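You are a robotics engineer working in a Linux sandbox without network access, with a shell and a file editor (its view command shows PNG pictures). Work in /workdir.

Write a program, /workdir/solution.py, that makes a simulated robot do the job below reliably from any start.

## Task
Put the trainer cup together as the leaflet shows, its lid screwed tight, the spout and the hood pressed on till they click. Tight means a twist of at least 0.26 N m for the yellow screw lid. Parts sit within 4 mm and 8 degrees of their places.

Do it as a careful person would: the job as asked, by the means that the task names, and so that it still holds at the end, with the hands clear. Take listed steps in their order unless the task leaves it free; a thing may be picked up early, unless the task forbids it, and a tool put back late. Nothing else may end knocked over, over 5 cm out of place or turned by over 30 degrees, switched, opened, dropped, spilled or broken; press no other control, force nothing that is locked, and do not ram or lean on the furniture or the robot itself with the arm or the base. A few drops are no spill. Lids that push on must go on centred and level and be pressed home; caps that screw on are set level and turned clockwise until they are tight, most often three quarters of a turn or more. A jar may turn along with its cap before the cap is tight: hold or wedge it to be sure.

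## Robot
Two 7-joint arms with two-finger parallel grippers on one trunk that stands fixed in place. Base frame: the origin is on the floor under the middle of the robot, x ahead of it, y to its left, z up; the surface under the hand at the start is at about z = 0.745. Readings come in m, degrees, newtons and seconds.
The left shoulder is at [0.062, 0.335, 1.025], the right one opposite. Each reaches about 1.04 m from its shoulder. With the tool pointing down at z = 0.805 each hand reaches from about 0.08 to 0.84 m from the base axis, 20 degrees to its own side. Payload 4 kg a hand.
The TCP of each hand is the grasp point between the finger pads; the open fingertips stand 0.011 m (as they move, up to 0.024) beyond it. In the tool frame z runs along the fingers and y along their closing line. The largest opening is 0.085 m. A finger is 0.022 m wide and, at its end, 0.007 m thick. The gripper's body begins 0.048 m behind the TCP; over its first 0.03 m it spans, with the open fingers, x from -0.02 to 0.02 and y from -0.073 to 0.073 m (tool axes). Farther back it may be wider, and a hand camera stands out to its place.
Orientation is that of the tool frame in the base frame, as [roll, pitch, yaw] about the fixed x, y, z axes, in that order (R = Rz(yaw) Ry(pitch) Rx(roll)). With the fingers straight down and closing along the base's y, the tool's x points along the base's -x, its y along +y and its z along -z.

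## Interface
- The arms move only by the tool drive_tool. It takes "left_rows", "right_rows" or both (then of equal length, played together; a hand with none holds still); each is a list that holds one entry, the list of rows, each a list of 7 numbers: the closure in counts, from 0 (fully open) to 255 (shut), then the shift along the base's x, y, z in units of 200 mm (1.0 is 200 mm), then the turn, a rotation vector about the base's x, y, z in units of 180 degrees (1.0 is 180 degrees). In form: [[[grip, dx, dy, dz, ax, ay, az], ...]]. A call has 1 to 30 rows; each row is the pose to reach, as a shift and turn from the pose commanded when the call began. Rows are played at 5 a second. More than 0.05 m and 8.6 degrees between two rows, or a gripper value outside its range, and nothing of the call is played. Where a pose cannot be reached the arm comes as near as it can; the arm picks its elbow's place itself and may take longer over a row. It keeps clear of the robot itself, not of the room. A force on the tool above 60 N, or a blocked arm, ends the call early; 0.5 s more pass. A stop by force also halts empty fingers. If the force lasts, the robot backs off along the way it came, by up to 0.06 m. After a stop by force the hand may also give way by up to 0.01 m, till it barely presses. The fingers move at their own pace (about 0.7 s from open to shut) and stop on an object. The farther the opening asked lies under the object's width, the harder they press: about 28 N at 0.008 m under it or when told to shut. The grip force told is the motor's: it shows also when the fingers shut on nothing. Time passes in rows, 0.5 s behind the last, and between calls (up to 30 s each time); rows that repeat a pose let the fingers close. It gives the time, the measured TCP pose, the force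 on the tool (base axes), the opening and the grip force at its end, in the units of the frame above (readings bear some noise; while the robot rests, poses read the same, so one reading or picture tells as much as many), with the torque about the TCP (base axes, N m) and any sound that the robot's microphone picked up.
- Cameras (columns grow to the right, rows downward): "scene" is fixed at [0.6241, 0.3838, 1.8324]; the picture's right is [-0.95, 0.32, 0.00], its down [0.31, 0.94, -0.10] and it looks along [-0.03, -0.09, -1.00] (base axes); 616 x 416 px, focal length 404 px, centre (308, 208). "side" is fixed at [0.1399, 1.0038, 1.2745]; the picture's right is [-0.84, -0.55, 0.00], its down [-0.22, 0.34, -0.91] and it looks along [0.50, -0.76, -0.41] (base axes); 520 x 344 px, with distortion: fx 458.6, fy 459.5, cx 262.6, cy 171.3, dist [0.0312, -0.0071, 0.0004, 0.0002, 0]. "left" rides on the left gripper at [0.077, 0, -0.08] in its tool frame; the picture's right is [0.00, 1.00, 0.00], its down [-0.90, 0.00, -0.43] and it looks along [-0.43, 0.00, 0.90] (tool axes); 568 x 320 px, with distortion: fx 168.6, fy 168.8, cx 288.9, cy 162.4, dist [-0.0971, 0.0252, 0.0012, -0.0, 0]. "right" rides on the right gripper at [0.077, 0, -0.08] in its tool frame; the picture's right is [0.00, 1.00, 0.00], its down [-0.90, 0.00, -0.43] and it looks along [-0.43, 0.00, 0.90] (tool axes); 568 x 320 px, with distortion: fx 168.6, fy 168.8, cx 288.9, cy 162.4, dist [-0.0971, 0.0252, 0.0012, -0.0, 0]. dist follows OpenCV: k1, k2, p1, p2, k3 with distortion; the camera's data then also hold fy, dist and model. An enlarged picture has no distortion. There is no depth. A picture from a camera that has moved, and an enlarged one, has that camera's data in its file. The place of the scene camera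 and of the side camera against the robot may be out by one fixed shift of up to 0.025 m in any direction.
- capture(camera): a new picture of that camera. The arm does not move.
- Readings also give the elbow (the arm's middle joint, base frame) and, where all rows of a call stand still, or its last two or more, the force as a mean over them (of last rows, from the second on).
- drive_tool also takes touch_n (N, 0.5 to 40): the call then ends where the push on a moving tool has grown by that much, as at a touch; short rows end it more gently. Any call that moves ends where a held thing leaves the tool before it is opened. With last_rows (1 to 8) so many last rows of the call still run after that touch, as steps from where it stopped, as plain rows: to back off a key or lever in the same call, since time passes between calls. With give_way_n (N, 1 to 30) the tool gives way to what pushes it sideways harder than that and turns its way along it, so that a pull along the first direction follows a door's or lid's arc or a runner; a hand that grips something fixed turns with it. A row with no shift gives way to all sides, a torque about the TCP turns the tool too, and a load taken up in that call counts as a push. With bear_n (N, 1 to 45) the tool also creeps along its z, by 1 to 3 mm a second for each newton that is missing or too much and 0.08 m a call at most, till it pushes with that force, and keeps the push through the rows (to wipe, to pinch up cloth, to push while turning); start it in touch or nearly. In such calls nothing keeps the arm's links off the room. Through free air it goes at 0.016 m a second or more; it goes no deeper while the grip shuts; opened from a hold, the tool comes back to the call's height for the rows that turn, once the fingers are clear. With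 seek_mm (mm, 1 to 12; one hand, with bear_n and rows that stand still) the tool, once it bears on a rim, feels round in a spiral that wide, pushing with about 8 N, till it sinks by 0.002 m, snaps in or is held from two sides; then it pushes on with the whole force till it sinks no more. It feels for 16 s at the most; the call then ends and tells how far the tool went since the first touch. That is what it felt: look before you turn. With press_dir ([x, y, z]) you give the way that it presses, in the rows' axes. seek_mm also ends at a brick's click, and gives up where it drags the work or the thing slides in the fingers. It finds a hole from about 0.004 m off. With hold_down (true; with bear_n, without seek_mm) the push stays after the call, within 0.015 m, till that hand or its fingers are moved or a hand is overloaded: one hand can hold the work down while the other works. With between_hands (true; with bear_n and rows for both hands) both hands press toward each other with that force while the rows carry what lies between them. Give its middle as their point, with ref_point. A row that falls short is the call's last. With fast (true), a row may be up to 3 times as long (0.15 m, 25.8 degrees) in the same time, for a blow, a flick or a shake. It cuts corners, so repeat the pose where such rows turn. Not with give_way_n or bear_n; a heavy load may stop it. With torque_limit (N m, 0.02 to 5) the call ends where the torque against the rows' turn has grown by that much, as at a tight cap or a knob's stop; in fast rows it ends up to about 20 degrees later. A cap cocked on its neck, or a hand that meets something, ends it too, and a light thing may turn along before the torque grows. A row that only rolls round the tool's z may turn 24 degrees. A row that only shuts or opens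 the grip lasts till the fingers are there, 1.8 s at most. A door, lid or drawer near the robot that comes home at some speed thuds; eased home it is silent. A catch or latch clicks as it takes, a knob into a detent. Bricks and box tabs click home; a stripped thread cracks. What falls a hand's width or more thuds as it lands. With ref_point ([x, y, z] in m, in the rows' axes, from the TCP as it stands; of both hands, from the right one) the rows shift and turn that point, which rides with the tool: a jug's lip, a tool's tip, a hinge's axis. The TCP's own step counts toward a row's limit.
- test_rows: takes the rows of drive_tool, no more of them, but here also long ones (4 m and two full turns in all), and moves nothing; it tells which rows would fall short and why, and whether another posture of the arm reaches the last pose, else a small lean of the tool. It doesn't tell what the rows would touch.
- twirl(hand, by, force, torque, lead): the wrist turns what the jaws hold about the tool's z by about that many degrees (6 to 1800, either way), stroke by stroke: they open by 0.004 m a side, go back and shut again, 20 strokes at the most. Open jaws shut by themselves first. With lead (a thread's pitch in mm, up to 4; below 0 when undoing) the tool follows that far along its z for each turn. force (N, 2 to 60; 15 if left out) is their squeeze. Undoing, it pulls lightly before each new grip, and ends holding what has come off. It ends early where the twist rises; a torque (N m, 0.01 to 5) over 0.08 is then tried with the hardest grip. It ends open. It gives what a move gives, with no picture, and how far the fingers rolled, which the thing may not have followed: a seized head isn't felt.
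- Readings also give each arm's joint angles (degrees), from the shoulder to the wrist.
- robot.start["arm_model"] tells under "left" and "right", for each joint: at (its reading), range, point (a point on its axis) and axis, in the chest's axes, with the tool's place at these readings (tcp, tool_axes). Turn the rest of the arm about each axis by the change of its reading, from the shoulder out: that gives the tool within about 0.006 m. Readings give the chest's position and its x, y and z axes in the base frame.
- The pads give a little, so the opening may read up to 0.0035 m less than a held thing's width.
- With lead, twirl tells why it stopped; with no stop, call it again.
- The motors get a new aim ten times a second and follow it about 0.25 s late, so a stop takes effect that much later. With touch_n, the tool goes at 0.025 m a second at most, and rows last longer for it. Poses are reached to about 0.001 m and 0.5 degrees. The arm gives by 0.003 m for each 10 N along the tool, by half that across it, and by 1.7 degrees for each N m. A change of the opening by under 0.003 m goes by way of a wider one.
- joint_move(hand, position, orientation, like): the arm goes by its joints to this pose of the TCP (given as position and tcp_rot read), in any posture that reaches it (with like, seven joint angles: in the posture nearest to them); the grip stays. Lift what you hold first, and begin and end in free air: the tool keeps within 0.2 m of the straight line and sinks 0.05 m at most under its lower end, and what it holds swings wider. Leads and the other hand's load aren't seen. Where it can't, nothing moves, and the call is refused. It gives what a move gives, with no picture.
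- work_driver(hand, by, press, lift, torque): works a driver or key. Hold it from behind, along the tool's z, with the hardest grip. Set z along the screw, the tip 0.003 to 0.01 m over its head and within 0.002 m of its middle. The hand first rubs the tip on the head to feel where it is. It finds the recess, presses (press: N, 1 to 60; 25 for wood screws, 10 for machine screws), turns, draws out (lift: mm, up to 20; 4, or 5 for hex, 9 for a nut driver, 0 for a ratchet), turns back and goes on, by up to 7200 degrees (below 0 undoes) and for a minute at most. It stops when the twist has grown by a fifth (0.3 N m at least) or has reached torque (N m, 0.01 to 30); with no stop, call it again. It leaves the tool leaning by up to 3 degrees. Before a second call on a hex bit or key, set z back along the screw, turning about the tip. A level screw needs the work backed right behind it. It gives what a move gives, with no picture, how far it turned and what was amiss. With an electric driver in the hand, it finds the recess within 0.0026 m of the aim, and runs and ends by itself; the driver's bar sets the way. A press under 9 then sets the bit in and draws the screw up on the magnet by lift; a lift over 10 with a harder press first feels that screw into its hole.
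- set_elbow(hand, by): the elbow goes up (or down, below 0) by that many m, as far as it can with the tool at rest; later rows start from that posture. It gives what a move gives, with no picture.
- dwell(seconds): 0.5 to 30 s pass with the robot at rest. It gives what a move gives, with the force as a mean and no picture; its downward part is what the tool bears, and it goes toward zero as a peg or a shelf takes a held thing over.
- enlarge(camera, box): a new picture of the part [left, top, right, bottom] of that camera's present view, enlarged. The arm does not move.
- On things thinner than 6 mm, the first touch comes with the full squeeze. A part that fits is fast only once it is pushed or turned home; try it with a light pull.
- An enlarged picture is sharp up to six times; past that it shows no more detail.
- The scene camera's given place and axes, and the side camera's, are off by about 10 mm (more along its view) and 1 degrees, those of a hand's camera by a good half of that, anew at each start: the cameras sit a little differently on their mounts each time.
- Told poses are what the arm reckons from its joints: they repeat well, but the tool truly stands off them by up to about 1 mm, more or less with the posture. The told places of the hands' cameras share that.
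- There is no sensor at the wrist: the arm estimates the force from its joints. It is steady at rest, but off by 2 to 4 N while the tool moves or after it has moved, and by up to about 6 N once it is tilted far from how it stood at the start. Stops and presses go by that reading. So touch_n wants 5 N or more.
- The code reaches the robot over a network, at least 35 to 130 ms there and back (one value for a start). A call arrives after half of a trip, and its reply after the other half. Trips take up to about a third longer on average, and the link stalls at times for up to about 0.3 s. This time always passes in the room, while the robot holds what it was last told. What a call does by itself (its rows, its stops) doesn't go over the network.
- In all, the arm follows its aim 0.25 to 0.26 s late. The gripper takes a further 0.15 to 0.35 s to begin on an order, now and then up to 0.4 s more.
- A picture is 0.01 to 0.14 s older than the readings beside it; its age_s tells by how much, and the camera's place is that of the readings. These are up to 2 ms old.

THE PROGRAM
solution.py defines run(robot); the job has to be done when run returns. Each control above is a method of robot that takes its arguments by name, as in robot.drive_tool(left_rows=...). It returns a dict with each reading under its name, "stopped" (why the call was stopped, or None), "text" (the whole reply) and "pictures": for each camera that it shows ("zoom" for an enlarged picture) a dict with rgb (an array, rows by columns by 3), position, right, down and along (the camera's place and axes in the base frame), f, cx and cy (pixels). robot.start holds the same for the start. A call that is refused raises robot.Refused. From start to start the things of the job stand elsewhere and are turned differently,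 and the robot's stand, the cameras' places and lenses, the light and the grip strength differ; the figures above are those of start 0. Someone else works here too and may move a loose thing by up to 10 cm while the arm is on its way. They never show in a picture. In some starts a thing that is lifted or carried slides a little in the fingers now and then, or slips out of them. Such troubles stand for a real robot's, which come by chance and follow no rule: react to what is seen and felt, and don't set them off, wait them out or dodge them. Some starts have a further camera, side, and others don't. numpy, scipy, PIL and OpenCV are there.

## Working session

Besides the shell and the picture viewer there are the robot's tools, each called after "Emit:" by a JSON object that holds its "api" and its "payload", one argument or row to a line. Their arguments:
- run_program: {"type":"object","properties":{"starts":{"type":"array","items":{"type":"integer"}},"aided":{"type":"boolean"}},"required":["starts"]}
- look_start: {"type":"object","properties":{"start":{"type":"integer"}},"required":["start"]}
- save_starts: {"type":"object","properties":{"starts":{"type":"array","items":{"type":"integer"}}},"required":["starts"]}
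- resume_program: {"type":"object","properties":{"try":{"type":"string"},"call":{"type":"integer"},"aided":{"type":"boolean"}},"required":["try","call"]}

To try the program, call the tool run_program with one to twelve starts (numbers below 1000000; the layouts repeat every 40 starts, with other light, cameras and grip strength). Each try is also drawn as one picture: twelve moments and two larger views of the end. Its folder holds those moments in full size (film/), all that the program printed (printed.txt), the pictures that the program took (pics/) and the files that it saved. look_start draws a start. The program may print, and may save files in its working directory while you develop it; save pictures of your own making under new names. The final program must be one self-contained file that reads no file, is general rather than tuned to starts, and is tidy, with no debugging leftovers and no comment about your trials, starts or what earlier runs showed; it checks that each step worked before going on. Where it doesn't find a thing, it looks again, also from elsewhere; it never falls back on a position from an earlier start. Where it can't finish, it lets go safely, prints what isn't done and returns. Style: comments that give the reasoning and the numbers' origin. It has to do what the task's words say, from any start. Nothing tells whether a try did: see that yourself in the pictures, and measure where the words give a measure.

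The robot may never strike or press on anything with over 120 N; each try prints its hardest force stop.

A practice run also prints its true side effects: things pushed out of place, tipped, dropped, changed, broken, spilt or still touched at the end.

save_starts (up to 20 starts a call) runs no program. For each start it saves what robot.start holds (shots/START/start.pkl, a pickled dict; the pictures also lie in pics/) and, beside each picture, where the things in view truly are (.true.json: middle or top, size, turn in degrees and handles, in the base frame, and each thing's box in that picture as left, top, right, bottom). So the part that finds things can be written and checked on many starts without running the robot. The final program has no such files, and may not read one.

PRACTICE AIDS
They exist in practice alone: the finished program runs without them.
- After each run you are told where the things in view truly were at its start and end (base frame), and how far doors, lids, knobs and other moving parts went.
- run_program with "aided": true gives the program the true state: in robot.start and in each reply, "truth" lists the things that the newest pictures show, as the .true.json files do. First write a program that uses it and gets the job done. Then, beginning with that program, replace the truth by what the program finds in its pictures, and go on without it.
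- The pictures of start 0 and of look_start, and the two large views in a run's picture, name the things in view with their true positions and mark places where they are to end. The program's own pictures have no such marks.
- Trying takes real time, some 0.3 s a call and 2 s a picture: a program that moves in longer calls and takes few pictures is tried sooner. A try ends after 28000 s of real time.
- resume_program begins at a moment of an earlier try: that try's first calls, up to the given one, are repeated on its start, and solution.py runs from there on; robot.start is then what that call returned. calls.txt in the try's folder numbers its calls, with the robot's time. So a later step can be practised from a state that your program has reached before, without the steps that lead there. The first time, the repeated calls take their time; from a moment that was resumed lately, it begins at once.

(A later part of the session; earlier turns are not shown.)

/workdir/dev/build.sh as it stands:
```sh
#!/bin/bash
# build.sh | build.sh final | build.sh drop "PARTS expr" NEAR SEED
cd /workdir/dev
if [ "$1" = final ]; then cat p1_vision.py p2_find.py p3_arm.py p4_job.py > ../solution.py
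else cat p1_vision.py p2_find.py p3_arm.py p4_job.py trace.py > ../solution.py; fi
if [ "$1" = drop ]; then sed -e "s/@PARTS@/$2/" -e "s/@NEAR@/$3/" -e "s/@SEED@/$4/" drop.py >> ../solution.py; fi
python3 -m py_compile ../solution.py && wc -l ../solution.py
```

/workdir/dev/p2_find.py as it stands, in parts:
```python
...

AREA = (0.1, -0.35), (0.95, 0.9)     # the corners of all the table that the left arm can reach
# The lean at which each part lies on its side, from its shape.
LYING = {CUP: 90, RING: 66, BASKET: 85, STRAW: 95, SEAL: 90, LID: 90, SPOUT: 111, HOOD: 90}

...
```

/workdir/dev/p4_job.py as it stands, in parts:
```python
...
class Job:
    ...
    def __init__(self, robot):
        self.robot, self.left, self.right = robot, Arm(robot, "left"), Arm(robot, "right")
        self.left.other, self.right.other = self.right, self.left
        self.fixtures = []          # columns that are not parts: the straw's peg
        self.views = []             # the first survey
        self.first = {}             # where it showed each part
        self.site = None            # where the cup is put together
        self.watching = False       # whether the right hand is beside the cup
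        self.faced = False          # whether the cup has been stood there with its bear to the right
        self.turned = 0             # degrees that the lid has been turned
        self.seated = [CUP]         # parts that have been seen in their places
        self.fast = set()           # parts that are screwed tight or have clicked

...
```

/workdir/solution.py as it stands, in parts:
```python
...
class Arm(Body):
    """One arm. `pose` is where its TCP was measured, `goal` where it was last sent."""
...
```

```bash
cd /workdir && sed -n 441,880p dev/p4_job.py
```

```text
        for _, grip in sorted(choices, key=lambda choice: -choice[0]):
            T = part.place() @ grip
            if self.left.swivel_for(T @ pose(-0.09 * UP), T) is not None:
                return grip
        return None

    def turn_over(self, part, grip, failed):
        """Takes a part from its side and puts it down further up. It has to be found again then."""
        left, width = self.left, SIDE_GRIP[part][2] * MM
        left.set_fingers(width + PLAY, wait=False)
        self.swoop(part.place() @ grip @ pose(-0.09 * UP), part.place() @ grip)
        part.lost = True
        if fit([(self.close_up(part), part)], {part: spread((6, 6, 0), (0, 0, 3))})[0] < 0.4:
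            return self.withdraw()
        left.aim(left.pose)
        left.move(part.place() @ grip @ pose(-0.06 * UP), step=0.02)
        left.feel(part.place() @ grip, rest=2)
        if left.grasp(width):
            part.put(part.place(), left)
            return self.set_down(part)
        failed.append(part.place() @ grip)
        left.set_fingers(width + PLAY)
        left.move(left.goal @ pose(-0.05 * UP), step=0.02)
        self.withdraw()

    def stand_up(self, part):
        """Finds a part that is lost, and rights it or moves it till it can be taken from above."""
        failed = []
        for _ in range(7):
            if part.lost:
                self.search(part)
            if not part.fallen() and self.plan_grip(part) is not None:
                return
            self.park_right()
            grip, aside = self.plan_side_grip(part, failed), CUP.position() - part.middle()
            by_cup = part is not CUP and part.carrier is None and np.hypot(*aside[:2]) < 0.11
            if by_cup and part is RING:
                self.faced = False          # the bare cup is the easier one to take away
                self.pick(CUP)
                self.set_down(CUP)
            elif grip is not None:
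                self.turn_over(part, grip, failed)
            elif by_cup and RING in self.seated:
                self.adjust(LID if LID in self.fast else CUP, 0, slide=np.copysign(0.07, aside[1]))
            else:
                raise Trouble(f"there is no room to take the {part.name}")
            part.lost = True
        raise Trouble(f"the {part.name} could not be stood up")

    # ------------------------------------------------------------ the cup

    def choose_site(self):
        """Bare wood near the robot, with room for the right hand to come in from the right."""
        grid, free = self.bare_wood((0.10, -0.05), (0.65, 0.50))
        for x, y, radius, _ in self.columns(without=CUP):
            free = np.minimum(free, np.hypot(grid[..., 0] - x, np.minimum(grid[..., 1] - y, 0)) - radius)
        x, y = grid[..., 0], grid[..., 1]
        score = np.minimum(free, 0.12) - 0.1 * np.abs(y - 0.21)
        score[(x < 0.275) | (x > 0.48) | (y < 0.15) | (y > 0.28)] = -1      # where both arms work well
        best = np.unravel_index(score.argmax(), score.shape)
        if free[best] < 0.045:      # the cup's radius, and half as much again
            raise Trouble("there is no free place for the cup")
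        return grid[best]

    def cup_ready(self):
        """A cup that has left its site is stood back as long as it is bare."""
        return self.faced and (RING in self.seated or distance(CUP.position(), self.site) < 0.03)

    def place_cup(self):
        """Stands the cup on its site, sets both cameras by it, and turns its bear to the right."""
        left, right = self.left, self.right
        if CUP.carrier is left or CUP.lost or self.site is None or distance(CUP.position(), self.site) > 0.03:
            if CUP.carrier is not left:
                self.pick(CUP)
            self.site = self.choose_site()
            bearing = self.choose_bearing(CUP, self.site)
            self.travel(self.upright(CUP, self.site + UP * 0.024, bearing))
            left.feel(self.upright(CUP, self.site - UP * 0.015, bearing), rest=0, step=4 * MM)
            self.release(CUP)
        CUP.put(pose([*CUP.position()[:2], TABLE]))
        unmoved = [part for part, place in self.first.items() if distance(part.position(), place) < 0.01]
        sightings = [sighting for part in unmoved if not part.lost for sighting in in_sight(self.views, part)]
        for bearing in (-100, 80):      # from opposite sides, the left camera's error shows double
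            self.over_cup(bearing, rest=3)
            sightings.append((left.look(CUP.middle(), 0.07), CUP))
        if (fit(sightings[-1:], {CUP: table_spread(CUP)})[0] < CUP.share
                or min(self.calibrate(sightings)[-2:]) < CUP.share):
            CUP.lost = True
            raise Trouble("the cup is not where it was put")
        CUP.put(pose([*CUP.position()[:2], TABLE]))
        self.watch()
        view = right.look(CUP.middle(), 0.075)
        right.camera.balance([view])
        if fit([(view, CUP)], {right.camera: spread(5, 0.5)}, (12, 6, 3, 1.5, 1))[0] < 0.5:
            raise Trouble("the right camera does not see the cup")
        self.face_bear()
        self.faced = True

    def bear_angle(self):
        """Degrees from the cup's -y side to the bear on its label, or None if that is not in view."""
        view = self.right.look(CUP.middle(), 0.07)
        if fit([(view, CUP)], {CUP: spread((2, 1, 0))})[0] < 0.4:
            raise Trouble("the cup is not where it was")
        # The bear is 60 degrees wide and 22 to 54 mm up; it fills 0.3 of this patch.
        angle, height = np.meshgrid(np.radians(np.arange(-60, 61)), np.arange(20, 56) * MM)
        surface = np.dstack([CUP.radius * np.sin(angle), -CUP.radius * np.cos(angle), height]) + CUP.position()
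        brown = view.at(view.chroma()[..., 0] > 0.3, surface) > 0.5     # nothing else on the cup is reddish
        if brown.mean() < 0.02:
            return None
        middle = np.degrees(angle[brown].mean())
        return middle + np.sign(middle) * 100 * max(0.26 - brown.mean(), 0)     # part may be round the side

    def adjust(self, part, bearing, angle=0, slide=0):
        """Takes hold of a part where it stands, and turns it, or slides the whole cup along y by it."""
        left, grip = self.left, grip_pose(part, bearing)
        if part is CUP and RING in self.seated:     # the ring covers the foot of the neck
            grip = moved(grip, UP * 4 * MM)
        left.set_fingers(part.width + PLAY, wait=False)
        if left.pose[2, 3] > grip[2, 3] + 0.01:
            self.over_cup(bearing, rest=0)
            if left.feel(grip):
                raise Trouble(f"the left hand cannot get round the {part.name}")
        else:
            left.roll(bearing - left.bearing)
        left.grasp(part.width)
        if slide:
            left.move(moved(left.goal, (0, slide, 0)), step=0.012)
        else:
            left.roll(angle)
        left.set_fingers(part.width + PLAY)
        part.put(moved(part.place(), vector=UP * angle), part.carrier)
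        CUP.put(moved(CUP.place(), (0, slide, 0)))

    def face_bear(self):
        """Turns the bear to the right camera, so that the right hand can get between the handles."""
        for _ in range(7):
            angle = self.bear_angle()
            if angle is not None and abs(angle) < 4:
                return
            angle = 150 if angle is None else angle     # the camera sees as much of the cup at once
            self.adjust(CUP, angle / 2 - 10, -angle)
        raise Trouble("the cup's bear label was not found")

    def read_cup_turn(self):
        """False if the bear is too far round the side to be read well."""
        angle, ring = self.bear_angle(), RING.place()
        if angle is not None:
            CUP.put(pose(CUP.position(), turn(UP * angle)))
        if LID not in self.fast:        # only tightening the lid turns the ring along unseen
            RING.put(ring, RING.carrier)
        return angle is not None and abs(angle) < 15

    def find_cup(self):
        """Finds the cup again, with all that is on it, by the colour of its topmost part."""
        top, ringed, before = [part for part in self.seated if part is not STRAW][-1], RING in self.seated, CUP.pose
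        x, y = CUP.position()[:2]
        grid = level_grid((x - 0.15, y - 0.15), (x + 0.15, y + 0.15), 2 * MM, carry(top.place(), top.pivot)[2])
        for place in (((x + 0.14, y + 0.03), 0), ((x + 0.08, y + 0.12), 60)):
            view = self.survey([place])[0]
            patch = view.at(view.mask(top), grid) > 0.5
            if patch.sum() < 30:
                continue
            centre = np.append(np.median(grid[patch], 0)[:2], TABLE)
            view, fits = self.left.look(centre + UP * 0.07, 0.10), []
            yaws = sorted(range(-75, 91, 15), key=abs) if ringed else [0]
            for guess in [before] + [pose(centre, turn(UP * yaw) @ before[:3, :3]) for yaw in yaws]:
                CUP.put(guess)
                shares = fit(in_sight([view], top) + in_sight([view], RING) * ringed or [(view, CUP)],
                             {CUP: spread((15, 15, 0), (0, 0, 8))}, (20, 12, 6, 3, 1.5))
                fits.append((np.mean(shares), CUP.pose))
                if min(shares) > 0.7:
                    break
            share, CUP.pose = max(fits, key=lambda choice: choice[0])
            if share > top.share:
                return True
        CUP.pose = before
        return False

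    # ------------------------------------------------------------ joining a part to the cup

    def compare(self, part, limits):
        """Fits the part and the cup in both cameras at once, so that the cameras' errors cancel.

        False if either is not there. From above, the fingers hide much of a part, so less will do.
        """
        cameras = [self.left.camera, self.right.camera]
        before = {body: body.pose for body in (*cameras, CUP, part)}
        foot = part.position()
        low, high = TABLE + 0.045, max(foot[2] + min(part.height, 0.06), stack_top()) + 0.01
        views = [self.right.look(np.append(foot[:2], (low + high) / 2), max((high - low) / 2, 0.045)),
                 self.left.look((part.middle() * 2 + CUP.middle()) / 3, max(part.radius + 0.025, 0.055))]
        sightings = [(view, p) for p in [part] + [p for p in stack() if p not in (part, STRAW)] for view in views]
        unknown = {part: limits, CUP: spread((3, 3, 0), (0, 0, 0 if part is RING else 3)),
                   **{camera: spread(0.4, 0.15) for camera in cameras}}
        side, above, cup = refit(sightings, unknown, part)
        seen = side > 0.5 and above > 0.3 and cup > 0.4
        for body in cameras if seen else before:
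            body.pose = before[body]
        return seen

    def seat_height(self, part):
        return part.seat + (PITCH * MM * max(TURNS - self.turned, 0) / 360 if part is LID else 0)

    def seat(self, part):
        """Where the part's foot comes to rest when it is put on."""
        return np.append(MATE[part].position()[:2], TABLE + self.seat_height(part))

    def offer(self, part, nudge):
        """Lines the held part up above its seat and lowers it. True if it went all the way."""
        left = self.left
        # It hovers 8 mm above the cup; of the ring only the band has to, 48 mm above its foot.
        lift = UP * (stack_top() + 0.008 - self.seat(part)[2] - (0.048 if part is RING else 0))
        bearing = self.choose_bearing(part, self.seat(part))
        # It comes in higher at first, as it may have slid down in the fingers.
        self.travel(self.upright(part, self.seat(part) + lift + UP * 0.012, bearing), rest=3)
        self.watch()
        if part is RING:
            self.faced = False      # unless the cup is seen to stand as it was left
            if not self.read_cup_turn():
                raise Trouble("the cup has turned")
            self.faced = True
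        for look in range(5):
            if not self.compare(part, held_spread(part)):
                raise Trouble(f"the {part.name} or the cup is not where it should be")
            left.aim(left.pose)
            if part is RING:
                bearing -= askew()
            off, tilt = distance(part.position(), self.seat(part) + nudge), lean(part.place())
            left.move(self.upright(part, self.seat(part) + lift + nudge, bearing), step=0.01, rest=2)
            if look and off < 2 * MM and tilt < 2:      # so small a last correction needs no check
                break
        home = self.upright(part, self.seat(part) + nudge, bearing)
        left.clicked = False
        left.feel(moved(home, -UP * 4 * MM), rest=0)
        if not left.holds():
            raise Trouble(f"the {part.name} has left the fingers")
        down = left.pose[2, 3] - home[2, 3] < SHORT[part] * MM
        return self.press(part, down) if part in (SPOUT, HOOD) else down

    def press(self, part, down):
        """Presses a part that is down on its seat till it clicks, at most as hard as the fingers squeeze."""
        left = self.left
        for force in (12, 20, 28):
            if down and not left.clicked:
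                left.drive(left.goal, rest=4, bear_n=force)
        if left.clicked:
            self.fast.add(part)
        left.drive(left.pose)
        return left.clicked

    def sits(self, part):
        """Whether the part, let go, is well within the task's 4 mm and 8 degrees of its place.

        A part that has clicked or is tight can be nowhere else, so its look may be further out.
        """
        self.over_cup(self.left.bearing)
        self.watch()
        if part in (RING, LID):
            self.read_cup_turn()
        tilt = 0.5 if part is STRAW else 2.5     # only the straw's top shows, and its collar lies flat
        seen = self.compare(part, spread((2, 1.2, 3), (tilt, tilt, 6 if part is RING else 0)))
        miss, slack = part.position() - self.seat(part), 1.6 if part in self.fast else 1
        good = (seen and np.hypot(*miss[:2]) < 3 * MM * slack and abs(miss[2]) < 2.5 * MM * slack
                and lean(part.place()) < 4 * slack and (part is not RING or abs(askew()) < 5))
        if good and part not in self.seated:
            self.seated.append(part)
        return good

    def join(self, part):
        """Brings a part from wherever it is now to its place on the cup."""
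        if part.lost:
            self.stand_up(part)
        if part.carrier is CUP and self.sits(part):
            return
        if part in self.fast:       # pulling at it would lift the whole cup
            raise Trouble(f"the {part.name} has clicked, but is not seen in its place")
        if not self.cup_ready():
            self.place_cup()
        if part.carrier is not self.left:
            self.pick(part)
        # Further tries are shifted along y, which the cameras judge worst.
        if not any(self.offer(part, np.array([0, nudge * MM, 0])) for nudge in (0, 1.2, -1.2, 2.4, -2.4)):
            raise Trouble(f"the {part.name} does not go on")
        self.release(part, CUP)
        if part in self.fast:
            part.put(pose(self.seat(part)), CUP)
        if not self.sits(part):
            raise Trouble(f"the {part.name} does not sit right")

    # ------------------------------------------------------------ screwing the lid on

    def let_cup_go(self):
        if self.right.closure == 255:
            self.right.set_fingers(CUP.radius * 2 + 10 * MM)
            self.right.move(moved(self.right.goal, -0.10 * self.right.goal[:3, 2]), step=0.02, rest=2)

    def hold_cup(self):
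        """The right hand's fingers go in between the cup and its handles, and shut."""
        right, handles = self.right, wrap(heading(RING.place()[:3, 0]), 180)
        right.move(hold_pose(0.10, handles), hold_pose(0.04, handles), step=0.02)
        if right.drive(hold_pose(0, handles), step=5 * MM, rest=1, touch_n=TOUCH + 2):     # a level hand reads worse
            right.move(hold_pose(0.10, handles), step=0.02)
            raise Trouble("the right hand cannot get round the cup")
        right.set_fingers(0)
        if abs(right.reading("opening") - 2 * CUP.radius) > 3.5 * MM:
            raise Trouble("the right hand has not got hold of the cup")

    def run_down(self):
        """Spins the lid down its thread, to 15 degrees before the seat."""
        left = self.left
        while self.turned < TURNS - 20:
            reply = left.call("twirl", hand="left", by=TURNS - 15 - self.turned, force=20, torque=TIGHT, lead=PITCH)
            self.turned += reply["fingers rolled"]
            left.aim(left.pose)
            left.bearing = left.unwound(left.pose)
            if reply["fingers rolled"] < 5:
                raise Trouble("the lid has jammed on its thread")
        if left.bearing < -60:      # the wrist needs room for the last strokes
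            left.roll(-left.bearing)

    def twist(self):
        """The torque on the left hand, with some offset. One reading is 0.15 N m off, so it takes five."""
        return np.mean([self.left.call("dwell", seconds=0.5)["left_torque"][2] for _ in range(5)])

    def tighten(self):
        """Turns on in steps that add 0.2 N m at most, to twice the twist asked or till a grip slips.

        A weak grip lets the cup slip not far above TIGHT, so the hand also presses it on the table.
        """
        left = self.left
        left.set_fingers(0)
        slack, twists = [self.twist()], [0] * 8
        while left.bearing > -150:      # near the wrist's end
            left.move(moved(left.goal, vector=-5 * UP), bear_n=3.5)
            self.turned += 5
            if self.turned < TURNS:
                slack.append(self.twist())
                continue
            twists.append(self.twist() - np.mean(slack))
            if np.mean(twists[-2:]) > 2 * TIGHT or np.mean(twists[-8:]) > 1.2 * TIGHT:
                return True
        return np.mean(twists[-8:]) > TIGHT - 0.05      # the offset is known no better

    def screw(self):
        """Screws the lid tight while the right hand holds the cup, and checks that it has come down."""
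        left = self.left
        if LID not in self.fast:
            if abs(askew()) > 5:        # something has knocked the handles round
                self.adjust(RING, wrap(heading(RING.place()[:3, 0]), 180), -askew())
                if not self.sits(RING):
                    raise Trouble("the handles are not square to the bear")
            bearing = heading(CUP.position() - left.shoulder) + BENDS[2]    # the wrist's longest way clockwise
            self.over_cup(bearing, rest=0)
            self.watch()
            self.read_cup_turn()
            if not self.compare(LID, spread((1, 1, 2))):
                raise Trouble("the cup is not where it was")
            self.hold_cup()
            left.set_fingers(LID.width + PLAY, wait=False)
            if left.feel(grip_pose(LID, bearing)):
                raise Trouble("the left hand cannot get round the lid")
            self.run_down()
            if self.tighten():
                self.fast.add(LID)
            LID.pose = pose([*LID.pose[:2, 3], LID.seat])
            left.set_fingers(LID.width + PLAY)
            self.let_cup_go()
            self.withdraw()
        if LID not in self.fast:
            raise Trouble("the lid does not get tight")
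        if not self.sits(LID):
            raise Trouble("the lid is tight but not down on its seat")

    # ------------------------------------------------------------ the order of work

    def recover(self, let_go):
        """After a mishap: gets both hands clear, and looks where the cup is now."""
        left, part = self.left, self.left.load()
        left.aim(left.pose)
        self.right.aim(self.right.pose)
        if part and not left.holds():           # it has slipped out
            part.put(pose([*part.position()[:2], TABLE], part.place()[:3, :3]))
            part.lost = True
        elif part in self.fast:
            self.release(part, CUP)
        elif not part and left.reading("opening") > left.asked() + 3 * MM:
            left.set_fingers(left.reading("opening") + PLAY)
        self.let_cup_go()
        self.withdraw()
        self.park_right()
        if left.load() and (let_go or part.lost or part is RING and not self.cup_ready()):
            self.set_down(part)
        if self.faced and not left.load():
            self.find_cup()

    def steps(self):
        yield "finding the parts", self.explore
        yield "standing the cup", self.place_cup
        for part in PARTS[1:]:
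            yield f"putting on the {part.name}", lambda part=part: self.join(part)
            if part is LID:
                yield "tightening the lid", self.screw

    def work(self):
        """Takes each step, up to five times. Returns the names of the steps that are not done."""
        steps = list(self.steps())
        for index, (name, step) in enumerate(steps):
            for attempt in range(5):
                try:
                    if attempt:     # a first mishap is no reason to give up a good grip
                        self.recover(let_go=attempt > 1)
                    elif index and abs(self.left.reading("joint angles")[2]) > 60:
                        self.withdraw()     # tilted grips have twisted the upper arm, which costs reach
                    step()
                    break
                except Exception as trouble:    # whatever it was, the hands must not stay where they are
                    print(f"While {name}: {trouble}.")
            else:
                return [name for name, _ in steps[index:]]
        return []


def run(robot):
    job = Job(robot)
    left_over = job.work()
    try:
        if left_over:
            job.recover(let_go=True)
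        else:
            job.withdraw()
        job.park_right()
    except Exception as trouble:
        print("Clearing the hands:", trouble)
    print("Not done: " + ", ".join(left_over) if left_over else "The trainer cup is together.")
```

```bash
cd /workdir && python3 - <<'E'
import re
p='dev/p4_job.py'; s=open(p).read()
s=s.replace('self.robot, self.left, self.right = robot, Arm(robot, "left"), Arm(robot, "right")','self.left, self.right = Arm(robot, "left"), Arm(robot, "right")')
open(p,'w').write(s)
p='dev/p2_find.py'; s=open(p).read()
s=s.replace("# the corners of all the table that the left arm can reach\n","# the corners of all the table that the left arm can reach\n\n")
open(p,'w').write(s)
E
grep -n "self.robot\|job.robot" dev/p4_job.py dev/trace.py dev/drop.py; dev/build.sh final; awk 'length>120{print FILENAME": "FNR": "length}' solution.py; python3 -m pyflakes solution.py 2>&1 | head; cat dev/t_bright.py | head -60
```

```text
1789 ../solution.py
python3.13: No module named pyflakes
"""offline: first survey with the pictures made brighter or darker; t_bright.py G75 [old] [every]"""
import sys; sys.path.insert(0,'/workdir/dev')
from t_wood import *
from multiprocessing import Pool
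OPT=dict(a.split('=') for a in sys.argv if '=' in a); rng=np.random.default_rng(0)
def spoil(rgb,g,tint):
    x=rgb.astype(np.float32)*g*tint
    if 'blur' in OPT: x=cv2.GaussianBlur(x,(0,0),float(OPT['blur']))
    if 'noise' in OPT: x=x+rng.normal(0,float(OPT['noise']),x.shape)
    return np.clip(x,0,254)
G75=float(sys.argv[1]); OLD='old' in sys.argv
def gain_of(S,F):
    cams={}; grid=S.level_grid((.25,0),(.45,.4),.004,.745); c=[]
    for f in F[:8]:
        v=mk(S,f,cams); uv=v.project(grid); rgb=S.sample(v.rgb,uv)[v.shows(uv)]; c.append(rgb[rgb.max(-1)>70])
    return G75/np.percentile(np.vstack(c)[:,1],75) if G75 else 1
def one(run):
    S=load('old_p1.py','old_p2.py','p3_arm.py','old_p4.py') if OLD else load('p1_vision.py','p2_find.py','p3_arm.py','p4_job.py')
    F=views_of(run)
    if len(F)<10: return None
    k=int(run.split('start')[1]); tint=np.exp(float(OPT.get('tint',0))*np.array([(-1)**k,0,(-1)**(k//2)]))
    g=gain_of(S,F); cam=S.Camera(); ref=F[8]['parts']
    views=[S.View(dict(f['zoom'],rgb=spoil(f['zoom']['rgb'],g,tint)),cam,f['fingers']) for f in F[:8]]
    cam.balance(views); sh={}
    for p in S.PARTS:
        if p is not S.STRAW: sh[p]=S.locate(p,views,S.guesses(p,views))
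    found=[p for p in sh if sh[p]]
    job=S.Job.__new__(S.Job); job.views=views; job.fixtures=[]; job.left=S.Body(); job.left.camera=cam
    job.calibrate([s for p in found for s in S.in_sight(views,p)])
    for p in S.PARTS:
        if p not in found: sh[p]=S.locate(p,views,S.guesses(p,views))
    bad=[]
    for p in S.PARTS:
        t=F[7]['truth'].get(N[p.name]); c=t['centre'] if t else ref[p.name][:3,3]
        if not sh[p]: bad.append('MISSING '+p.name)
        elif c[0] and S.distance(p.position(),c)>.009: bad.append('WRONG %s %.2f'%(p.name,sh[p]))
    try: site=job.choose_site()[:2]*1000
    except Exception as e: site=None; bad.append('NOSITE')
    return run,g,cam.cast-F[8]['cast'],site,[sh[p] for p in S.PARTS],bad
if __name__=='__main__':
    R=list(runs())[::-1][::int(sys.argv[-1]) if len(sys.argv)>2 and sys.argv[-1].isdigit() else 1]
    R+=[r for r in ('046_start173','023_start83') if r not in R]
    with Pool(2) as P: res=[r for r in P.imap(one,R) if r]
    for r in res:
        if r[-1] or r[0][-3:] in('173','t83'): print(r[0],'gain %.2f'%r[1],r[2],r[3],np.round(r[4],2),r[5])
    A=np.array([r[4] for r in res]); C=np.array([r[2] for r in res])
    print(len(res),'mean',A.mean(0),'cast change',C.mean(0),C.std(0),np.abs(C).max(0))
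    pickle.dump(res,open('/tmp/bright_%d_%d.pkl'%(G75,OLD),'wb'))
```

```bash
cd /workdir && time OMP_NUM_THREADS=1 python3 dev/t_bright.py 0 20 2>&1 | tail -20
```

```text
046_start173 gain 1.00 [ 0.02 -0.01] [284. 274.] [0.9  0.69 0.77 0.83 0.77 0.88 0.94 0.92] []
023_start83 gain 1.00 [-0.01 -0.04] [284. 210.] [0.73 0.79 0.75 0.84 0.74 0.71 0.78 0.74] []
7 mean [0.67 0.7  0.7  0.77 0.68 0.69 0.76 0.7 ] cast change [-0.   -0.02] [0.01 0.01] [0.02 0.04]
real	0m44.806s
user	1m15.299s
sys	0m2.275s
```

```bash
cd /workdir && cp -r dev dev_bak_0330 2>/dev/null; python3 - <<'E'
import ast,re,collections
s=open('solution.py').read(); t=ast.parse(s)
defs=[n.name for n in ast.walk(t) if isinstance(n,(ast.FunctionDef,ast.ClassDef))]
for n in t.body:
    if isinstance(n,ast.Assign):
        for x in ast.walk(n.targets[0]):
            if isinstance(x,ast.Name): defs.append(x.id)
attrs={n.attr for n in ast.walk(t) if isinstance(n,ast.Attribute) and isinstance(n.ctx,ast.Store)}
for d in set(defs)|attrs:
    if len(re.findall(r'\b'+d+r'\b',s))<2: print('unused',d)
import builtins,symtable
g=set(defs)|set(dir(builtins))|{'product','cv2','np','ConvexHull','Rotation'}
def walk(tb):
    for sy in tb.get_symbols():
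        if sy.is_global() and sy.get_name() not in g: print('undefined',tb.get_name(),sy.get_name())
    for c in tb.get_children(): walk(c)
walk(symtable.symtable(s,'s','exec'))
print(re.findall(r'truth|open\(|pickle|start \d',s))
E
md5sum solution.py
```

```text
undefined top spans
[]
643c988ef34b5e90bf7e3b519c4b27e0  solution.py
```

Emit:
{"api": "run_program", "payload": {
  "starts": [175,176,177,178,179,180,181,182,183,184,185,186]
}}

```text
start 175: the program ran to its end; ended at 790 s after 459 calls; force stops 0; side effects: none; picture: runs/048_start175/film.png
truly, at the start (base frame, m): blue trainer cup middle [0.681, 0.392, 0.799], turned 160.0 degrees; orange handle ring middle [0.462, 0.573, 0.773], turned -111.0 degrees; green fruit basket middle [0.595, 0.609, 0.78], turned -32.0 degrees; white inner straw middle [0.656, 0.55, 0.813], turned 90.0 degrees; pink seal ring middle [0.547, 0.162, 0.755], turned -77.0 degrees; yellow screw lid middle [0.658, 0.025, 0.767], turned -36.0 degrees; teal spout middle [0.6, 0.239, 0.767], turned 82.0 degrees; purple hood middle [0.535, 0.412, 0.768], turned 61.0 degrees
truly, at the end (base frame, m): blue trainer cup middle [0.341, 0.209, 0.799], turned -11.0 degrees; orange handle ring middle [0.341, 0.209, 0.809], turned -10.0 degrees; green fruit basket middle [0.342, 0.209, 0.83], turned -68.0 degrees; white inner straw middle [0.342, 0.208, 0.817], turned 56.0 degrees; pink seal ring middle [0.342, 0.208, 0.862], turned -72.0 degrees; yellow screw lid middle [0.341, 0.209, 0.862], turned 149.0 degrees; teal spout middle [0.341, 0.209, 0.89], turned 93.0 degrees; purple hood middle [0.341, 0.209, 0.895], turned 52.0 degrees; cream tray middle [0.611, 0.595, 0.764], turned -90.0 degrees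; white tray middle [0.611, 0.165, 0.751], turned -90.0 degrees; trainer cup leaflet middle [0.841, 0.344, 0.878], turned -92.0 degrees
While putting on the handle ring: the left hand was stopped in row 30 (left hand): the held thing left the tool; the commanded pose is now the measured one.
While putting on the handle ring: the left hand was stopped in row 14 (left hand): the held thing left the tool; the commanded pose is now the measured one.
The trainer cup is together.

start 176: the program ran to its end; ended at 543 s after 348 calls; force stops 0; side effects: none; picture: runs/048_start176/film.png
truly, at the start (base frame, m): blue trainer cup middle [0.576, 0.175, 0.799], turned -141.0 degrees; orange handle ring middle [0.451, 0.371, 0.775], turned 176.0 degrees; green fruit basket middle [0.568, 0.299, 0.777], turned -101.0 degrees; white inner straw middle [0.606, 0.4, 0.813], turned 90.0 degrees; pink seal ring middle [0.614, 0.05, 0.755], turned -29.0 degrees; yellow screw lid middle [0.523, -0.064, 0.771], turned 32.0 degrees; teal spout middle [0.416, 0.088, 0.763], turned -114.0 degrees; purple hood middle [0.452, 0.264, 0.768], turned -53.0 degrees; white tray middle [0.564, -0.002, 0.751], turned -91.0 degrees; cream tray middle [0.561, 0.445, 0.764], turned -90.0 degrees; trainer cup leaflet middle [0.795, 0.212, 0.878], turned -90.0 degrees
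truly, at the end (base frame, m): blue trainer cup middle [0.283, 0.16, 0.799], turned -36.0 degrees; orange handle ring middle [0.284, 0.161, 0.809], turned 164.0 degrees; green fruit basket middle [0.284, 0.16, 0.83], turned -134.0 degrees; white inner straw middle [0.283, 0.16, 0.817], turned 47.0 degrees; pink seal ring middle [0.283, 0.159, 0.862], turned -2.0 degrees; yellow screw lid middle [0.283, 0.16, 0.862], turned -157.0 degrees; teal spout middle [0.283, 0.16, 0.89], turned -79.0 degrees; purple hood middle [0.283, 0.16, 0.895], turned -43.0 degrees; cream tray middle [0.561, 0.445, 0.764], turned -90.0 degrees; trainer cup leaflet middle [0.795, 0.212, 0.878], turned -90.0 degrees
The trainer cup is together.

start 177: the program ran to its end; ended at 472 s after 270 calls; force stops 0; side effects: none; picture: runs/048_start177/film.png
truly, at the start (base frame, m): blue trainer cup middle [0.552, 0.255, 0.799], turned -80.0 degrees; orange handle ring middle [0.453, 0.48, 0.775], turned 65.0 degrees; green fruit basket middle [0.556, 0.588, 0.777], turned -65.0 degrees; white inner straw middle [0.606, 0.4, 0.813], turned 90.0 degrees; pink seal ring middle [0.417, -0.013, 0.751], turned 100.0 degrees; yellow screw lid middle [0.615, -0.028, 0.771], turned 134.0 degrees; teal spout middle [0.55, 0.151, 0.763], turned 139.0 degrees; purple hood middle [0.465, 0.271, 0.768], turned -64.0 degrees; white tray middle [0.561, 0.015, 0.751], turned -90.0 degrees; cream tray middle [0.561, 0.445, 0.764], turned -90.0 degrees
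truly, at the end (base frame, m): blue trainer cup middle [0.281, 0.213, 0.799], turned -5.0 degrees; orange handle ring middle [0.281, 0.212, 0.809], turned -6.0 degrees; green fruit basket middle [0.282, 0.214, 0.83], turned -98.0 degrees; white inner straw middle [0.282, 0.214, 0.817], turned 78.0 degrees; pink seal ring middle [0.282, 0.213, 0.862], turned 107.0 degrees; yellow screw lid middle [0.281, 0.213, 0.862], turned -31.0 degrees; teal spout middle [0.281, 0.213, 0.89], turned 160.0 degrees; purple hood middle [0.281, 0.213, 0.895], turned -54.0 degrees; cream tray middle [0.561, 0.445, 0.764], turned -90.0 degrees; trainer cup leaflet middle [0.794, 0.238, 0.878], turned -91.0 degrees
The trainer cup is together.

start 178: the program ran to its end; ended at 487 s after 296 calls; force stops 0; side effects: none; picture: runs/048_start178/film.png
truly, at the start (base frame, m): blue trainer cup middle [0.576, 0.204, 0.799], turned 106.0 degrees; orange handle ring middle [0.452, 0.377, 0.775], turned 44.0 degrees; green fruit basket middle [0.5, 0.493, 0.78], turned -55.0 degrees; white inner straw middle [0.63, 0.435, 0.813], turned 88.0 degrees; pink seal ring middle [0.559, -0.104, 0.754], turned -27.0 degrees; yellow screw lid middle [0.682, -0.033, 0.771], turned -54.0 degrees; teal spout middle [0.583, 0.305, 0.763], turned -53.0 degrees; purple hood middle [0.536, 0.054, 0.772], turned -90.0 degrees; cream tray middle [0.586, 0.482, 0.764], turned -92.0 degrees; white tray middle [0.611, 0.015, 0.751], turned -90.0 degrees
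truly, at the end (base frame, m): blue trainer cup middle [0.338, 0.211, 0.799], turned -12.0 degrees; orange handle ring middle [0.339, 0.211, 0.809], turned -12.0 degrees; green fruit basket middle [0.339, 0.211, 0.83], turned -88.0 degrees; white inner straw middle [0.338, 0.211, 0.817], turned 64.0 degrees; pink seal ring middle [0.34, 0.21, 0.862], turned -42.0 degrees; yellow screw lid middle [0.338, 0.211, 0.862], turned 133.0 degrees; teal spout middle [0.338, 0.211, 0.89], turned -51.0 degrees; purple hood middle [0.338, 0.211, 0.895], turned -59.0 degrees; cream tray middle [0.586, 0.482, 0.764], turned -92.0 degrees; trainer cup leaflet middle [0.842, 0.238, 0.878], turned -90.0 degrees
The trainer cup is together.

start 179: the program ran to its end; ended at 471 s after 291 calls; force stops 0; side effects: none; picture: runs/048_start179/film.png
truly, at the start (base frame, m): blue trainer cup middle [0.588, 0.296, 0.799], turned -52.0 degrees; orange handle ring middle [0.583, 0.525, 0.777], turned -63.0 degrees; green fruit basket middle [0.728, 0.497, 0.78], turned 7.0 degrees; white inner straw middle [0.679, 0.43, 0.813], turned 85.0 degrees; pink seal ring middle [0.518, 0.178, 0.751], turned -39.0 degrees; yellow screw lid middle [0.69, 0.213, 0.767], turned 23.0 degrees; teal spout middle [0.737, 0.309, 0.763], turned 133.0 degrees; purple hood middle [0.738, 0.039, 0.772], turned -22.0 degrees; cream tray middle [0.638, 0.479, 0.764], turned -95.0 degrees
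truly, at the end (base frame, m): blue trainer cup middle [0.38, 0.208, 0.799], turned -16.0 degrees; orange handle ring middle [0.38, 0.208, 0.809], turned -16.0 degrees; green fruit basket middle [0.38, 0.209, 0.83], turned -22.0 degrees; white inner straw middle [0.381, 0.208, 0.817], turned 59.0 degrees; pink seal ring middle [0.381, 0.208, 0.862], turned -37.0 degrees; yellow screw lid middle [0.38, 0.208, 0.862], turned -173.0 degrees; teal spout middle [0.38, 0.208, 0.89], turned 135.0 degrees; purple hood middle [0.38, 0.208, 0.895], turned 1.0 degrees; cream tray middle [0.638, 0.479, 0.764], turned -95.0 degrees
The trainer cup is together.

start 180: the program ran to its end; ended at 443 s after 269 calls; force stops 0; side effects: none; picture: runs/048_start180/film.png
truly, at the start (base frame, m): blue trainer cup middle [0.619, 0.345, 0.799], turned 91.0 degrees; orange handle ring middle [0.474, 0.475, 0.773], turned -10.0 degrees; green fruit basket middle [0.645, 0.661, 0.78], turned 111.0 degrees; white inner straw middle [0.596, 0.571, 0.813], turned 72.0 degrees; pink seal ring middle [0.59, 0.108, 0.755], turned 152.0 degrees; yellow screw lid middle [0.499, 0.388, 0.767], turned 89.0 degrees; teal spout middle [0.519, 0.15, 0.767], turned -174.0 degrees; purple hood middle [0.592, 0.027, 0.768], turned 111.0 degrees; cream tray middle [0.567, 0.627, 0.764], turned -108.0 degrees; white tray middle [0.611, 0.165, 0.751], turned -90.0 degrees
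truly, at the end (base frame, m): blue trainer cup middle [0.338, 0.209, 0.799], turned -10.0 degrees; orange handle ring middle [0.336, 0.209, 0.809], turned -10.0 degrees; green fruit basket middle [0.337, 0.209, 0.83], turned 73.0 degrees; white inner straw middle [0.337, 0.21, 0.817], turned 40.0 degrees; pink seal ring middle [0.337, 0.209, 0.862], turned -145.0 degrees; yellow screw lid middle [0.338, 0.209, 0.862], turned -118.0 degrees; teal spout middle [0.338, 0.209, 0.89], turned -153.0 degrees; purple hood middle [0.338, 0.209, 0.895], turned 141.0 degrees; cream tray middle [0.567, 0.627, 0.764], turned -108.0 degrees; white tray middle [0.61, 0.165, 0.751], turned -90.0 degrees; trainer cup leaflet middle [0.835, 0.358, 0.878], turned -90.0 degrees
The trainer cup is together.

start 181: the program ran to its end; ended at 454 s after 272 calls; force stops 0; side effects: none; picture: runs/048_start181/film.png
truly, at the start (base frame, m): blue trainer cup middle [0.742, 0.236, 0.799], turned 125.0 degrees; orange handle ring middle [0.785, 0.582, 0.773], turned 95.0 degrees; green fruit basket middle [0.568, 0.338, 0.777], turned -32.0 degrees; white inner straw middle [0.706, 0.45, 0.813], turned 90.0 degrees; pink seal ring middle [0.641, 0.208, 0.751], turned 90.0 degrees; yellow screw lid middle [0.595, 0.063, 0.771], turned 103.0 degrees; teal spout middle [0.47, -0.016, 0.763], turned 0.0 degrees; purple hood middle [0.73, 0.123, 0.772], turned 15.0 degrees; cream tray middle [0.661, 0.495, 0.764], turned -90.0 degrees; white tray middle [0.661, 0.065, 0.751], turned -90.0 degrees
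truly, at the end (base frame, m): blue trainer cup middle [0.361, 0.212, 0.799], turned -5.0 degrees; orange handle ring middle [0.361, 0.212, 0.809], turned 176.0 degrees; green fruit basket middle [0.361, 0.211, 0.83], turned -38.0 degrees; white inner straw middle [0.36, 0.212, 0.817], turned 74.0 degrees; pink seal ring middle [0.36, 0.212, 0.862], turned 141.0 degrees; yellow screw lid middle [0.361, 0.212, 0.862], turned -73.0 degrees; teal spout middle [0.361, 0.212, 0.89], turned 40.0 degrees; purple hood middle [0.361, 0.212, 0.895], turned 32.0 degrees; cream tray middle [0.661, 0.495, 0.764], turned -90.0 degrees
The trainer cup is together.

start 182: the program ran to its end; ended at 473 s after 285 calls; force stops 0; side effects: none; picture: runs/048_start182/film.png
truly, at the start (base frame, m): blue trainer cup middle [0.692, 0.269, 0.799], turned -99.0 degrees; orange handle ring middle [0.584, 0.528, 0.775], turned 76.0 degrees; green fruit basket middle [0.559, 0.248, 0.777], turned 76.0 degrees; white inner straw middle [0.712, 0.409, 0.813], turned 93.0 degrees; pink seal ring middle [0.527, 0.142, 0.751], turned 105.0 degrees; yellow screw lid middle [0.682, -0.055, 0.771], turned -111.0 degrees; teal spout middle [0.766, 0.193, 0.763], turned -178.0 degrees; purple hood middle [0.697, 0.164, 0.768], turned 136.0 degrees; cream tray middle [0.665, 0.451, 0.764], turned -87.0 degrees; white tray middle [0.66, -0.004, 0.751], turned -91.0 degrees
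truly, at the end (base frame, m): blue trainer cup middle [0.388, 0.209, 0.799], turned -3.0 degrees; orange handle ring middle [0.388, 0.208, 0.809], turned -4.0 degrees; green fruit basket middle [0.388, 0.209, 0.83], turned 81.0 degrees; white inner straw middle [0.388, 0.208, 0.817], turned 82.0 degrees; pink seal ring middle [0.388, 0.208, 0.862], turned 122.0 degrees; yellow screw lid middle [0.388, 0.209, 0.862], turned 87.0 degrees; teal spout middle [0.388, 0.209, 0.89], turned -165.0 degrees; purple hood middle [0.388, 0.209, 0.895], turned 148.0 degrees; cream tray middle [0.665, 0.451, 0.764], turned -87.0 degrees
The trainer cup is together.

start 183: the program ran to its end; ended at 535 s after 305 calls; force stops 0; side effects: none; picture: runs/048_start183/film.png
truly, at the start (base frame, m): blue trainer cup middle [0.57, 0.237, 0.799], turned -77.0 degrees; orange handle ring middle [0.522, 0.402, 0.775], turned -85.0 degrees; green fruit basket middle [0.509, 0.54, 0.78], turned -36.0 degrees; white inner straw middle [0.611, 0.451, 0.813], turned 92.0 degrees; pink seal ring middle [0.425, 0.148, 0.751], turned -112.0 degrees; yellow screw lid middle [0.473, 0.239, 0.767], turned -129.0 degrees; teal spout middle [0.42, -0.003, 0.763], turned 9.0 degrees; purple hood middle [0.592, -0.066, 0.768], turned 52.0 degrees; cream tray middle [0.565, 0.495, 0.764], turned -88.0 degrees; white tray middle [0.561, 0.065, 0.751], turned -90.0 degrees
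truly, at the end (base frame, m): blue trainer cup middle [0.283, 0.209, 0.799], turned -13.0 degrees; orange handle ring middle [0.284, 0.209, 0.809], turned -13.0 degrees; green fruit basket middle [0.284, 0.21, 0.83], turned -73.0 degrees; white inner straw middle [0.284, 0.21, 0.817], turned 66.0 degrees; pink seal ring middle [0.285, 0.21, 0.862], turned -111.0 degrees; yellow screw lid middle [0.283, 0.209, 0.862], turned 40.0 degrees; teal spout middle [0.284, 0.209, 0.89], turned 53.0 degrees; purple hood middle [0.284, 0.209, 0.895], turned 89.0 degrees; cream tray middle [0.565, 0.495, 0.764], turned -88.0 degrees; trainer cup leaflet middle [0.795, 0.246, 0.878], turned -90.0 degrees
The trainer cup is together.

start 184: the program ran to its end; ended at 471 s after 301 calls; force stops 0; side effects: none; picture: runs/048_start184/film.png
truly, at the start (base frame, m): blue trainer cup middle [0.581, 0.416, 0.799], turned 179.0 degrees; orange handle ring middle [0.452, 0.579, 0.775], turned 142.0 degrees; green fruit basket middle [0.519, 0.266, 0.777], turned 34.0 degrees; white inner straw middle [0.604, 0.53, 0.813], turned 95.0 degrees; pink seal ring middle [0.528, 0.081, 0.755], turned -4.0 degrees; yellow screw lid middle [0.45, 0.401, 0.767], turned -59.0 degrees; teal spout middle [0.445, 0.3, 0.763], turned -51.0 degrees; purple hood middle [0.516, -0.023, 0.768], turned -96.0 degrees; white tray middle [0.561, 0.115, 0.751], turned -90.0 degrees; cream tray middle [0.556, 0.572, 0.764], turned -85.0 degrees
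truly, at the end (base frame, m): blue trainer cup middle [0.288, 0.211, 0.799], turned -17.0 degrees; orange handle ring middle [0.289, 0.21, 0.809], turned 164.0 degrees; green fruit basket middle [0.287, 0.211, 0.83], turned 25.0 degrees; white inner straw middle [0.286, 0.21, 0.817], turned 58.0 degrees; pink seal ring middle [0.287, 0.211, 0.862], turned 12.0 degrees; yellow screw lid middle [0.288, 0.211, 0.862], turned 87.0 degrees; teal spout middle [0.288, 0.211, 0.89], turned -46.0 degrees; purple hood middle [0.288, 0.211, 0.895], turned -55.0 degrees; cream tray middle [0.556, 0.572, 0.764], turned -85.0 degrees; trainer cup leaflet middle [0.797, 0.332, 0.878], turned -89.0 degrees; white tray middle [0.561, 0.115, 0.751], turned -90.0 degrees
The trainer cup is together.

start 185: the program ran to its end; ended at 508 s after 302 calls; force stops 0; side effects: none; picture: runs/048_start185/film.png
truly, at the start (base frame, m): blue trainer cup middle [0.672, 0.261, 0.799], turned 71.0 degrees; orange handle ring middle [0.537, 0.256, 0.773], turned -78.0 degrees; green fruit basket middle [0.573, 0.476, 0.78], turned 166.0 degrees; white inner straw middle [0.69, 0.4, 0.813], turned 87.0 degrees; pink seal ring middle [0.757, -0.128, 0.751], turned -30.0 degrees; yellow screw lid middle [0.629, 0.063, 0.771], turned 106.0 degrees; teal spout middle [0.586, -0.047, 0.767], turned 90.0 degrees; purple hood middle [0.644, -0.112, 0.768], turned -42.0 degrees; cream tray middle [0.647, 0.447, 0.764], turned -93.0 degrees; white tray middle [0.661, 0.015, 0.751], turned -90.0 degrees
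truly, at the end (base frame, m): blue trainer cup middle [0.392, 0.209, 0.799], turned -13.0 degrees; orange handle ring middle [0.392, 0.209, 0.809], turned -12.0 degrees; green fruit basket middle [0.392, 0.209, 0.83], turned 137.0 degrees; white inner straw middle [0.392, 0.21, 0.817], turned 66.0 degrees; pink seal ring middle [0.392, 0.209, 0.862], turned 13.0 degrees; yellow screw lid middle [0.392, 0.209, 0.862], turned -72.0 degrees; teal spout middle [0.392, 0.209, 0.89], turned 116.0 degrees; purple hood middle [0.392, 0.209, 0.895], turned -5.0 degrees; cream tray middle [0.647, 0.447, 0.764], turned -93.0 degrees
The trainer cup is together.

start 186: the program ran to its end; ended at 492 s after 277 calls; force stops 0; side effects: none; picture: runs/048_start186/film.png
truly, at the start (base frame, m): blue trainer cup middle [0.539, 0.209, 0.799], turned -44.0 degrees; orange handle ring middle [0.493, 0.469, 0.775], turned -18.0 degrees; green fruit basket middle [0.607, 0.299, 0.777], turned -82.0 degrees; white inner straw middle [0.632, 0.402, 0.813], turned 90.0 degrees; pink seal ring middle [0.529, 0.081, 0.755], turned 110.0 degrees; yellow screw lid middle [0.466, -0.035, 0.767], turned -165.0 degrees; teal spout middle [0.462, 0.04, 0.763], turned 42.0 degrees; purple hood middle [0.645, 0.052, 0.772], turned -61.0 degrees; cream tray middle [0.587, 0.447, 0.764], turned -90.0 degrees; white tray middle [0.611, 0.015, 0.751], turned -90.0 degrees; trainer cup leaflet middle [0.85, 0.217, 0.878], turned -90.0 degrees
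truly, at the end (base frame, m): blue trainer cup middle [0.325, 0.212, 0.799], turned -13.0 degrees; orange handle ring middle [0.325, 0.211, 0.809], turned -13.0 degrees; green fruit basket middle [0.324, 0.212, 0.83], turned -92.0 degrees; white inner straw middle [0.324, 0.212, 0.817], turned 70.0 degrees; pink seal ring middle [0.324, 0.212, 0.862], turned 63.0 degrees; yellow screw lid middle [0.325, 0.212, 0.862], turned 34.0 degrees; teal spout middle [0.325, 0.212, 0.89], turned 77.0 degrees; purple hood middle [0.325, 0.212, 0.895], turned -35.0 degrees; cream tray middle [0.587, 0.447, 0.764], turned -90.0 degrees
The trainer cup is together.
```

```bash
cd /workdir; ls runs/048_start176 runs/048_start176/film; cat runs/048_start176/printed.txt; cut -c1-220 runs/048_start176/calls.txt | sed -n '175,300p'
```

```text
runs/048_start176:
calls.txt
film
film.png
pics
printed.txt
solution.py

runs/048_start176/film:
00_0s.png
01_25s.png
02_59s.png
03_79s.png
04_106s.png
05_136s.png
06_175s.png
07_222s.png
08_286s.png
09_364s.png
10_449s.png
11_543s.png
The trainer cup is together.
175 285.5 s drive_tool
176 287.4 s drive_tool
177 290.4 s drive_tool
178 326.6 s twirl
179 328.7 s drive_tool
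180 329.7 s dwell
181 330.8 s dwell
182 331.8 s dwell
183 332.8 s dwell
184 333.9 s dwell
185 334.6 s drive_tool
186 335.6 s dwell
187 336.7 s dwell
188 337.7 s dwell
189 338.8 s dwell
190 339.8 s dwell
191 340.6 s drive_tool
192 341.6 s dwell
193 342.7 s dwell
194 343.7 s dwell
195 344.8 s dwell
196 345.8 s dwell
197 346.6 s drive_tool
198 347.7 s dwell
199 348.7 s dwell
200 349.8 s dwell
201 350.8 s dwell
202 351.8 s dwell
203 352.6 s drive_tool
204 353.6 s dwell
205 354.6 s dwell
206 355.7 s dwell
207 356.7 s dwell
208 357.8 s dwell
209 358.5 s drive_tool
210 359.6 s dwell
211 360.6 s dwell
212 361.6 s dwell
213 362.7 s dwell
214 363.7 s dwell
215 364.4 s drive_tool
216 365.5 s dwell
217 366.5 s dwell
218 367.6 s dwell
219 368.6 s dwell
220 369.6 s dwell
221 370.5 s drive_tool
222 371.5 s dwell
223 372.6 s dwell
224 373.6 s dwell
225 374.6 s dwell
226 375.7 s dwell
227 376.5 s drive_tool
228 377.6 s dwell
229 378.6 s dwell
230 379.6 s dwell
231 380.7 s dwell
232 381.7 s dwell
233 382.5 s drive_tool
234 383.5 s dwell
235 384.6 s dwell
236 385.6 s dwell
237 386.6 s dwell
238 387.7 s dwell
239 388.4 s drive_tool
240 389.5 s dwell
241 390.5 s dwell
242 391.5 s dwell
243 392.6 s dwell
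244 393.6 s dwell
245 394.4 s drive_tool
246 395.4 s dwell
247 396.4 s dwell
248 397.5 s dwell
249 398.5 s dwell
250 399.6 s dwell
251 400.3 s drive_tool
252 401.4 s dwell
253 402.4 s dwell
254 403.4 s dwell
255 404.5 s dwell
256 405.5 s dwell
257 406.2 s drive_tool
258 407.3 s dwell
259 408.3 s dwell
260 409.4 s dwell
261 410.4 s dwell
262 411.4 s dwell
263 412.2 s drive_tool
264 413.2 s dwell
265 414.2 s dwell
266 415.3 s dwell
267 416.3 s dwell
268 417.4 s dwell
269 418.1 s drive_tool
270 419.2 s dwell
271 420.2 s dwell
272 421.2 s dwell
273 422.3 s dwell
274 423.3 s dwell
275 424.1 s drive_tool
276 425.1 s dwell
277 426.1 s dwell
278 427.2 s dwell
279 428.2 s dwell
280 429.2 s dwell
281 430.0 s drive_tool
282 431.0 s dwell
283 432.1 s dwell
284 433.1 s dwell
285 434.1 s dwell
286 435.2 s dwell
287 437.4 s drive_tool
288 438.7 s drive_tool
289 440.7 s drive_tool
290 441.8 s drive_tool
291 443.2 s drive_tool
292 448.6 s joint_move
293 452.2 s drive_tool
294 452.2 s enlarge
295 452.4 s enlarge
296 452.4 s enlarge
297 456.3 s drive_tool
298 463.8 s joint_move
299 467.1 s drive_tool
300 467.2 s enlarge
```

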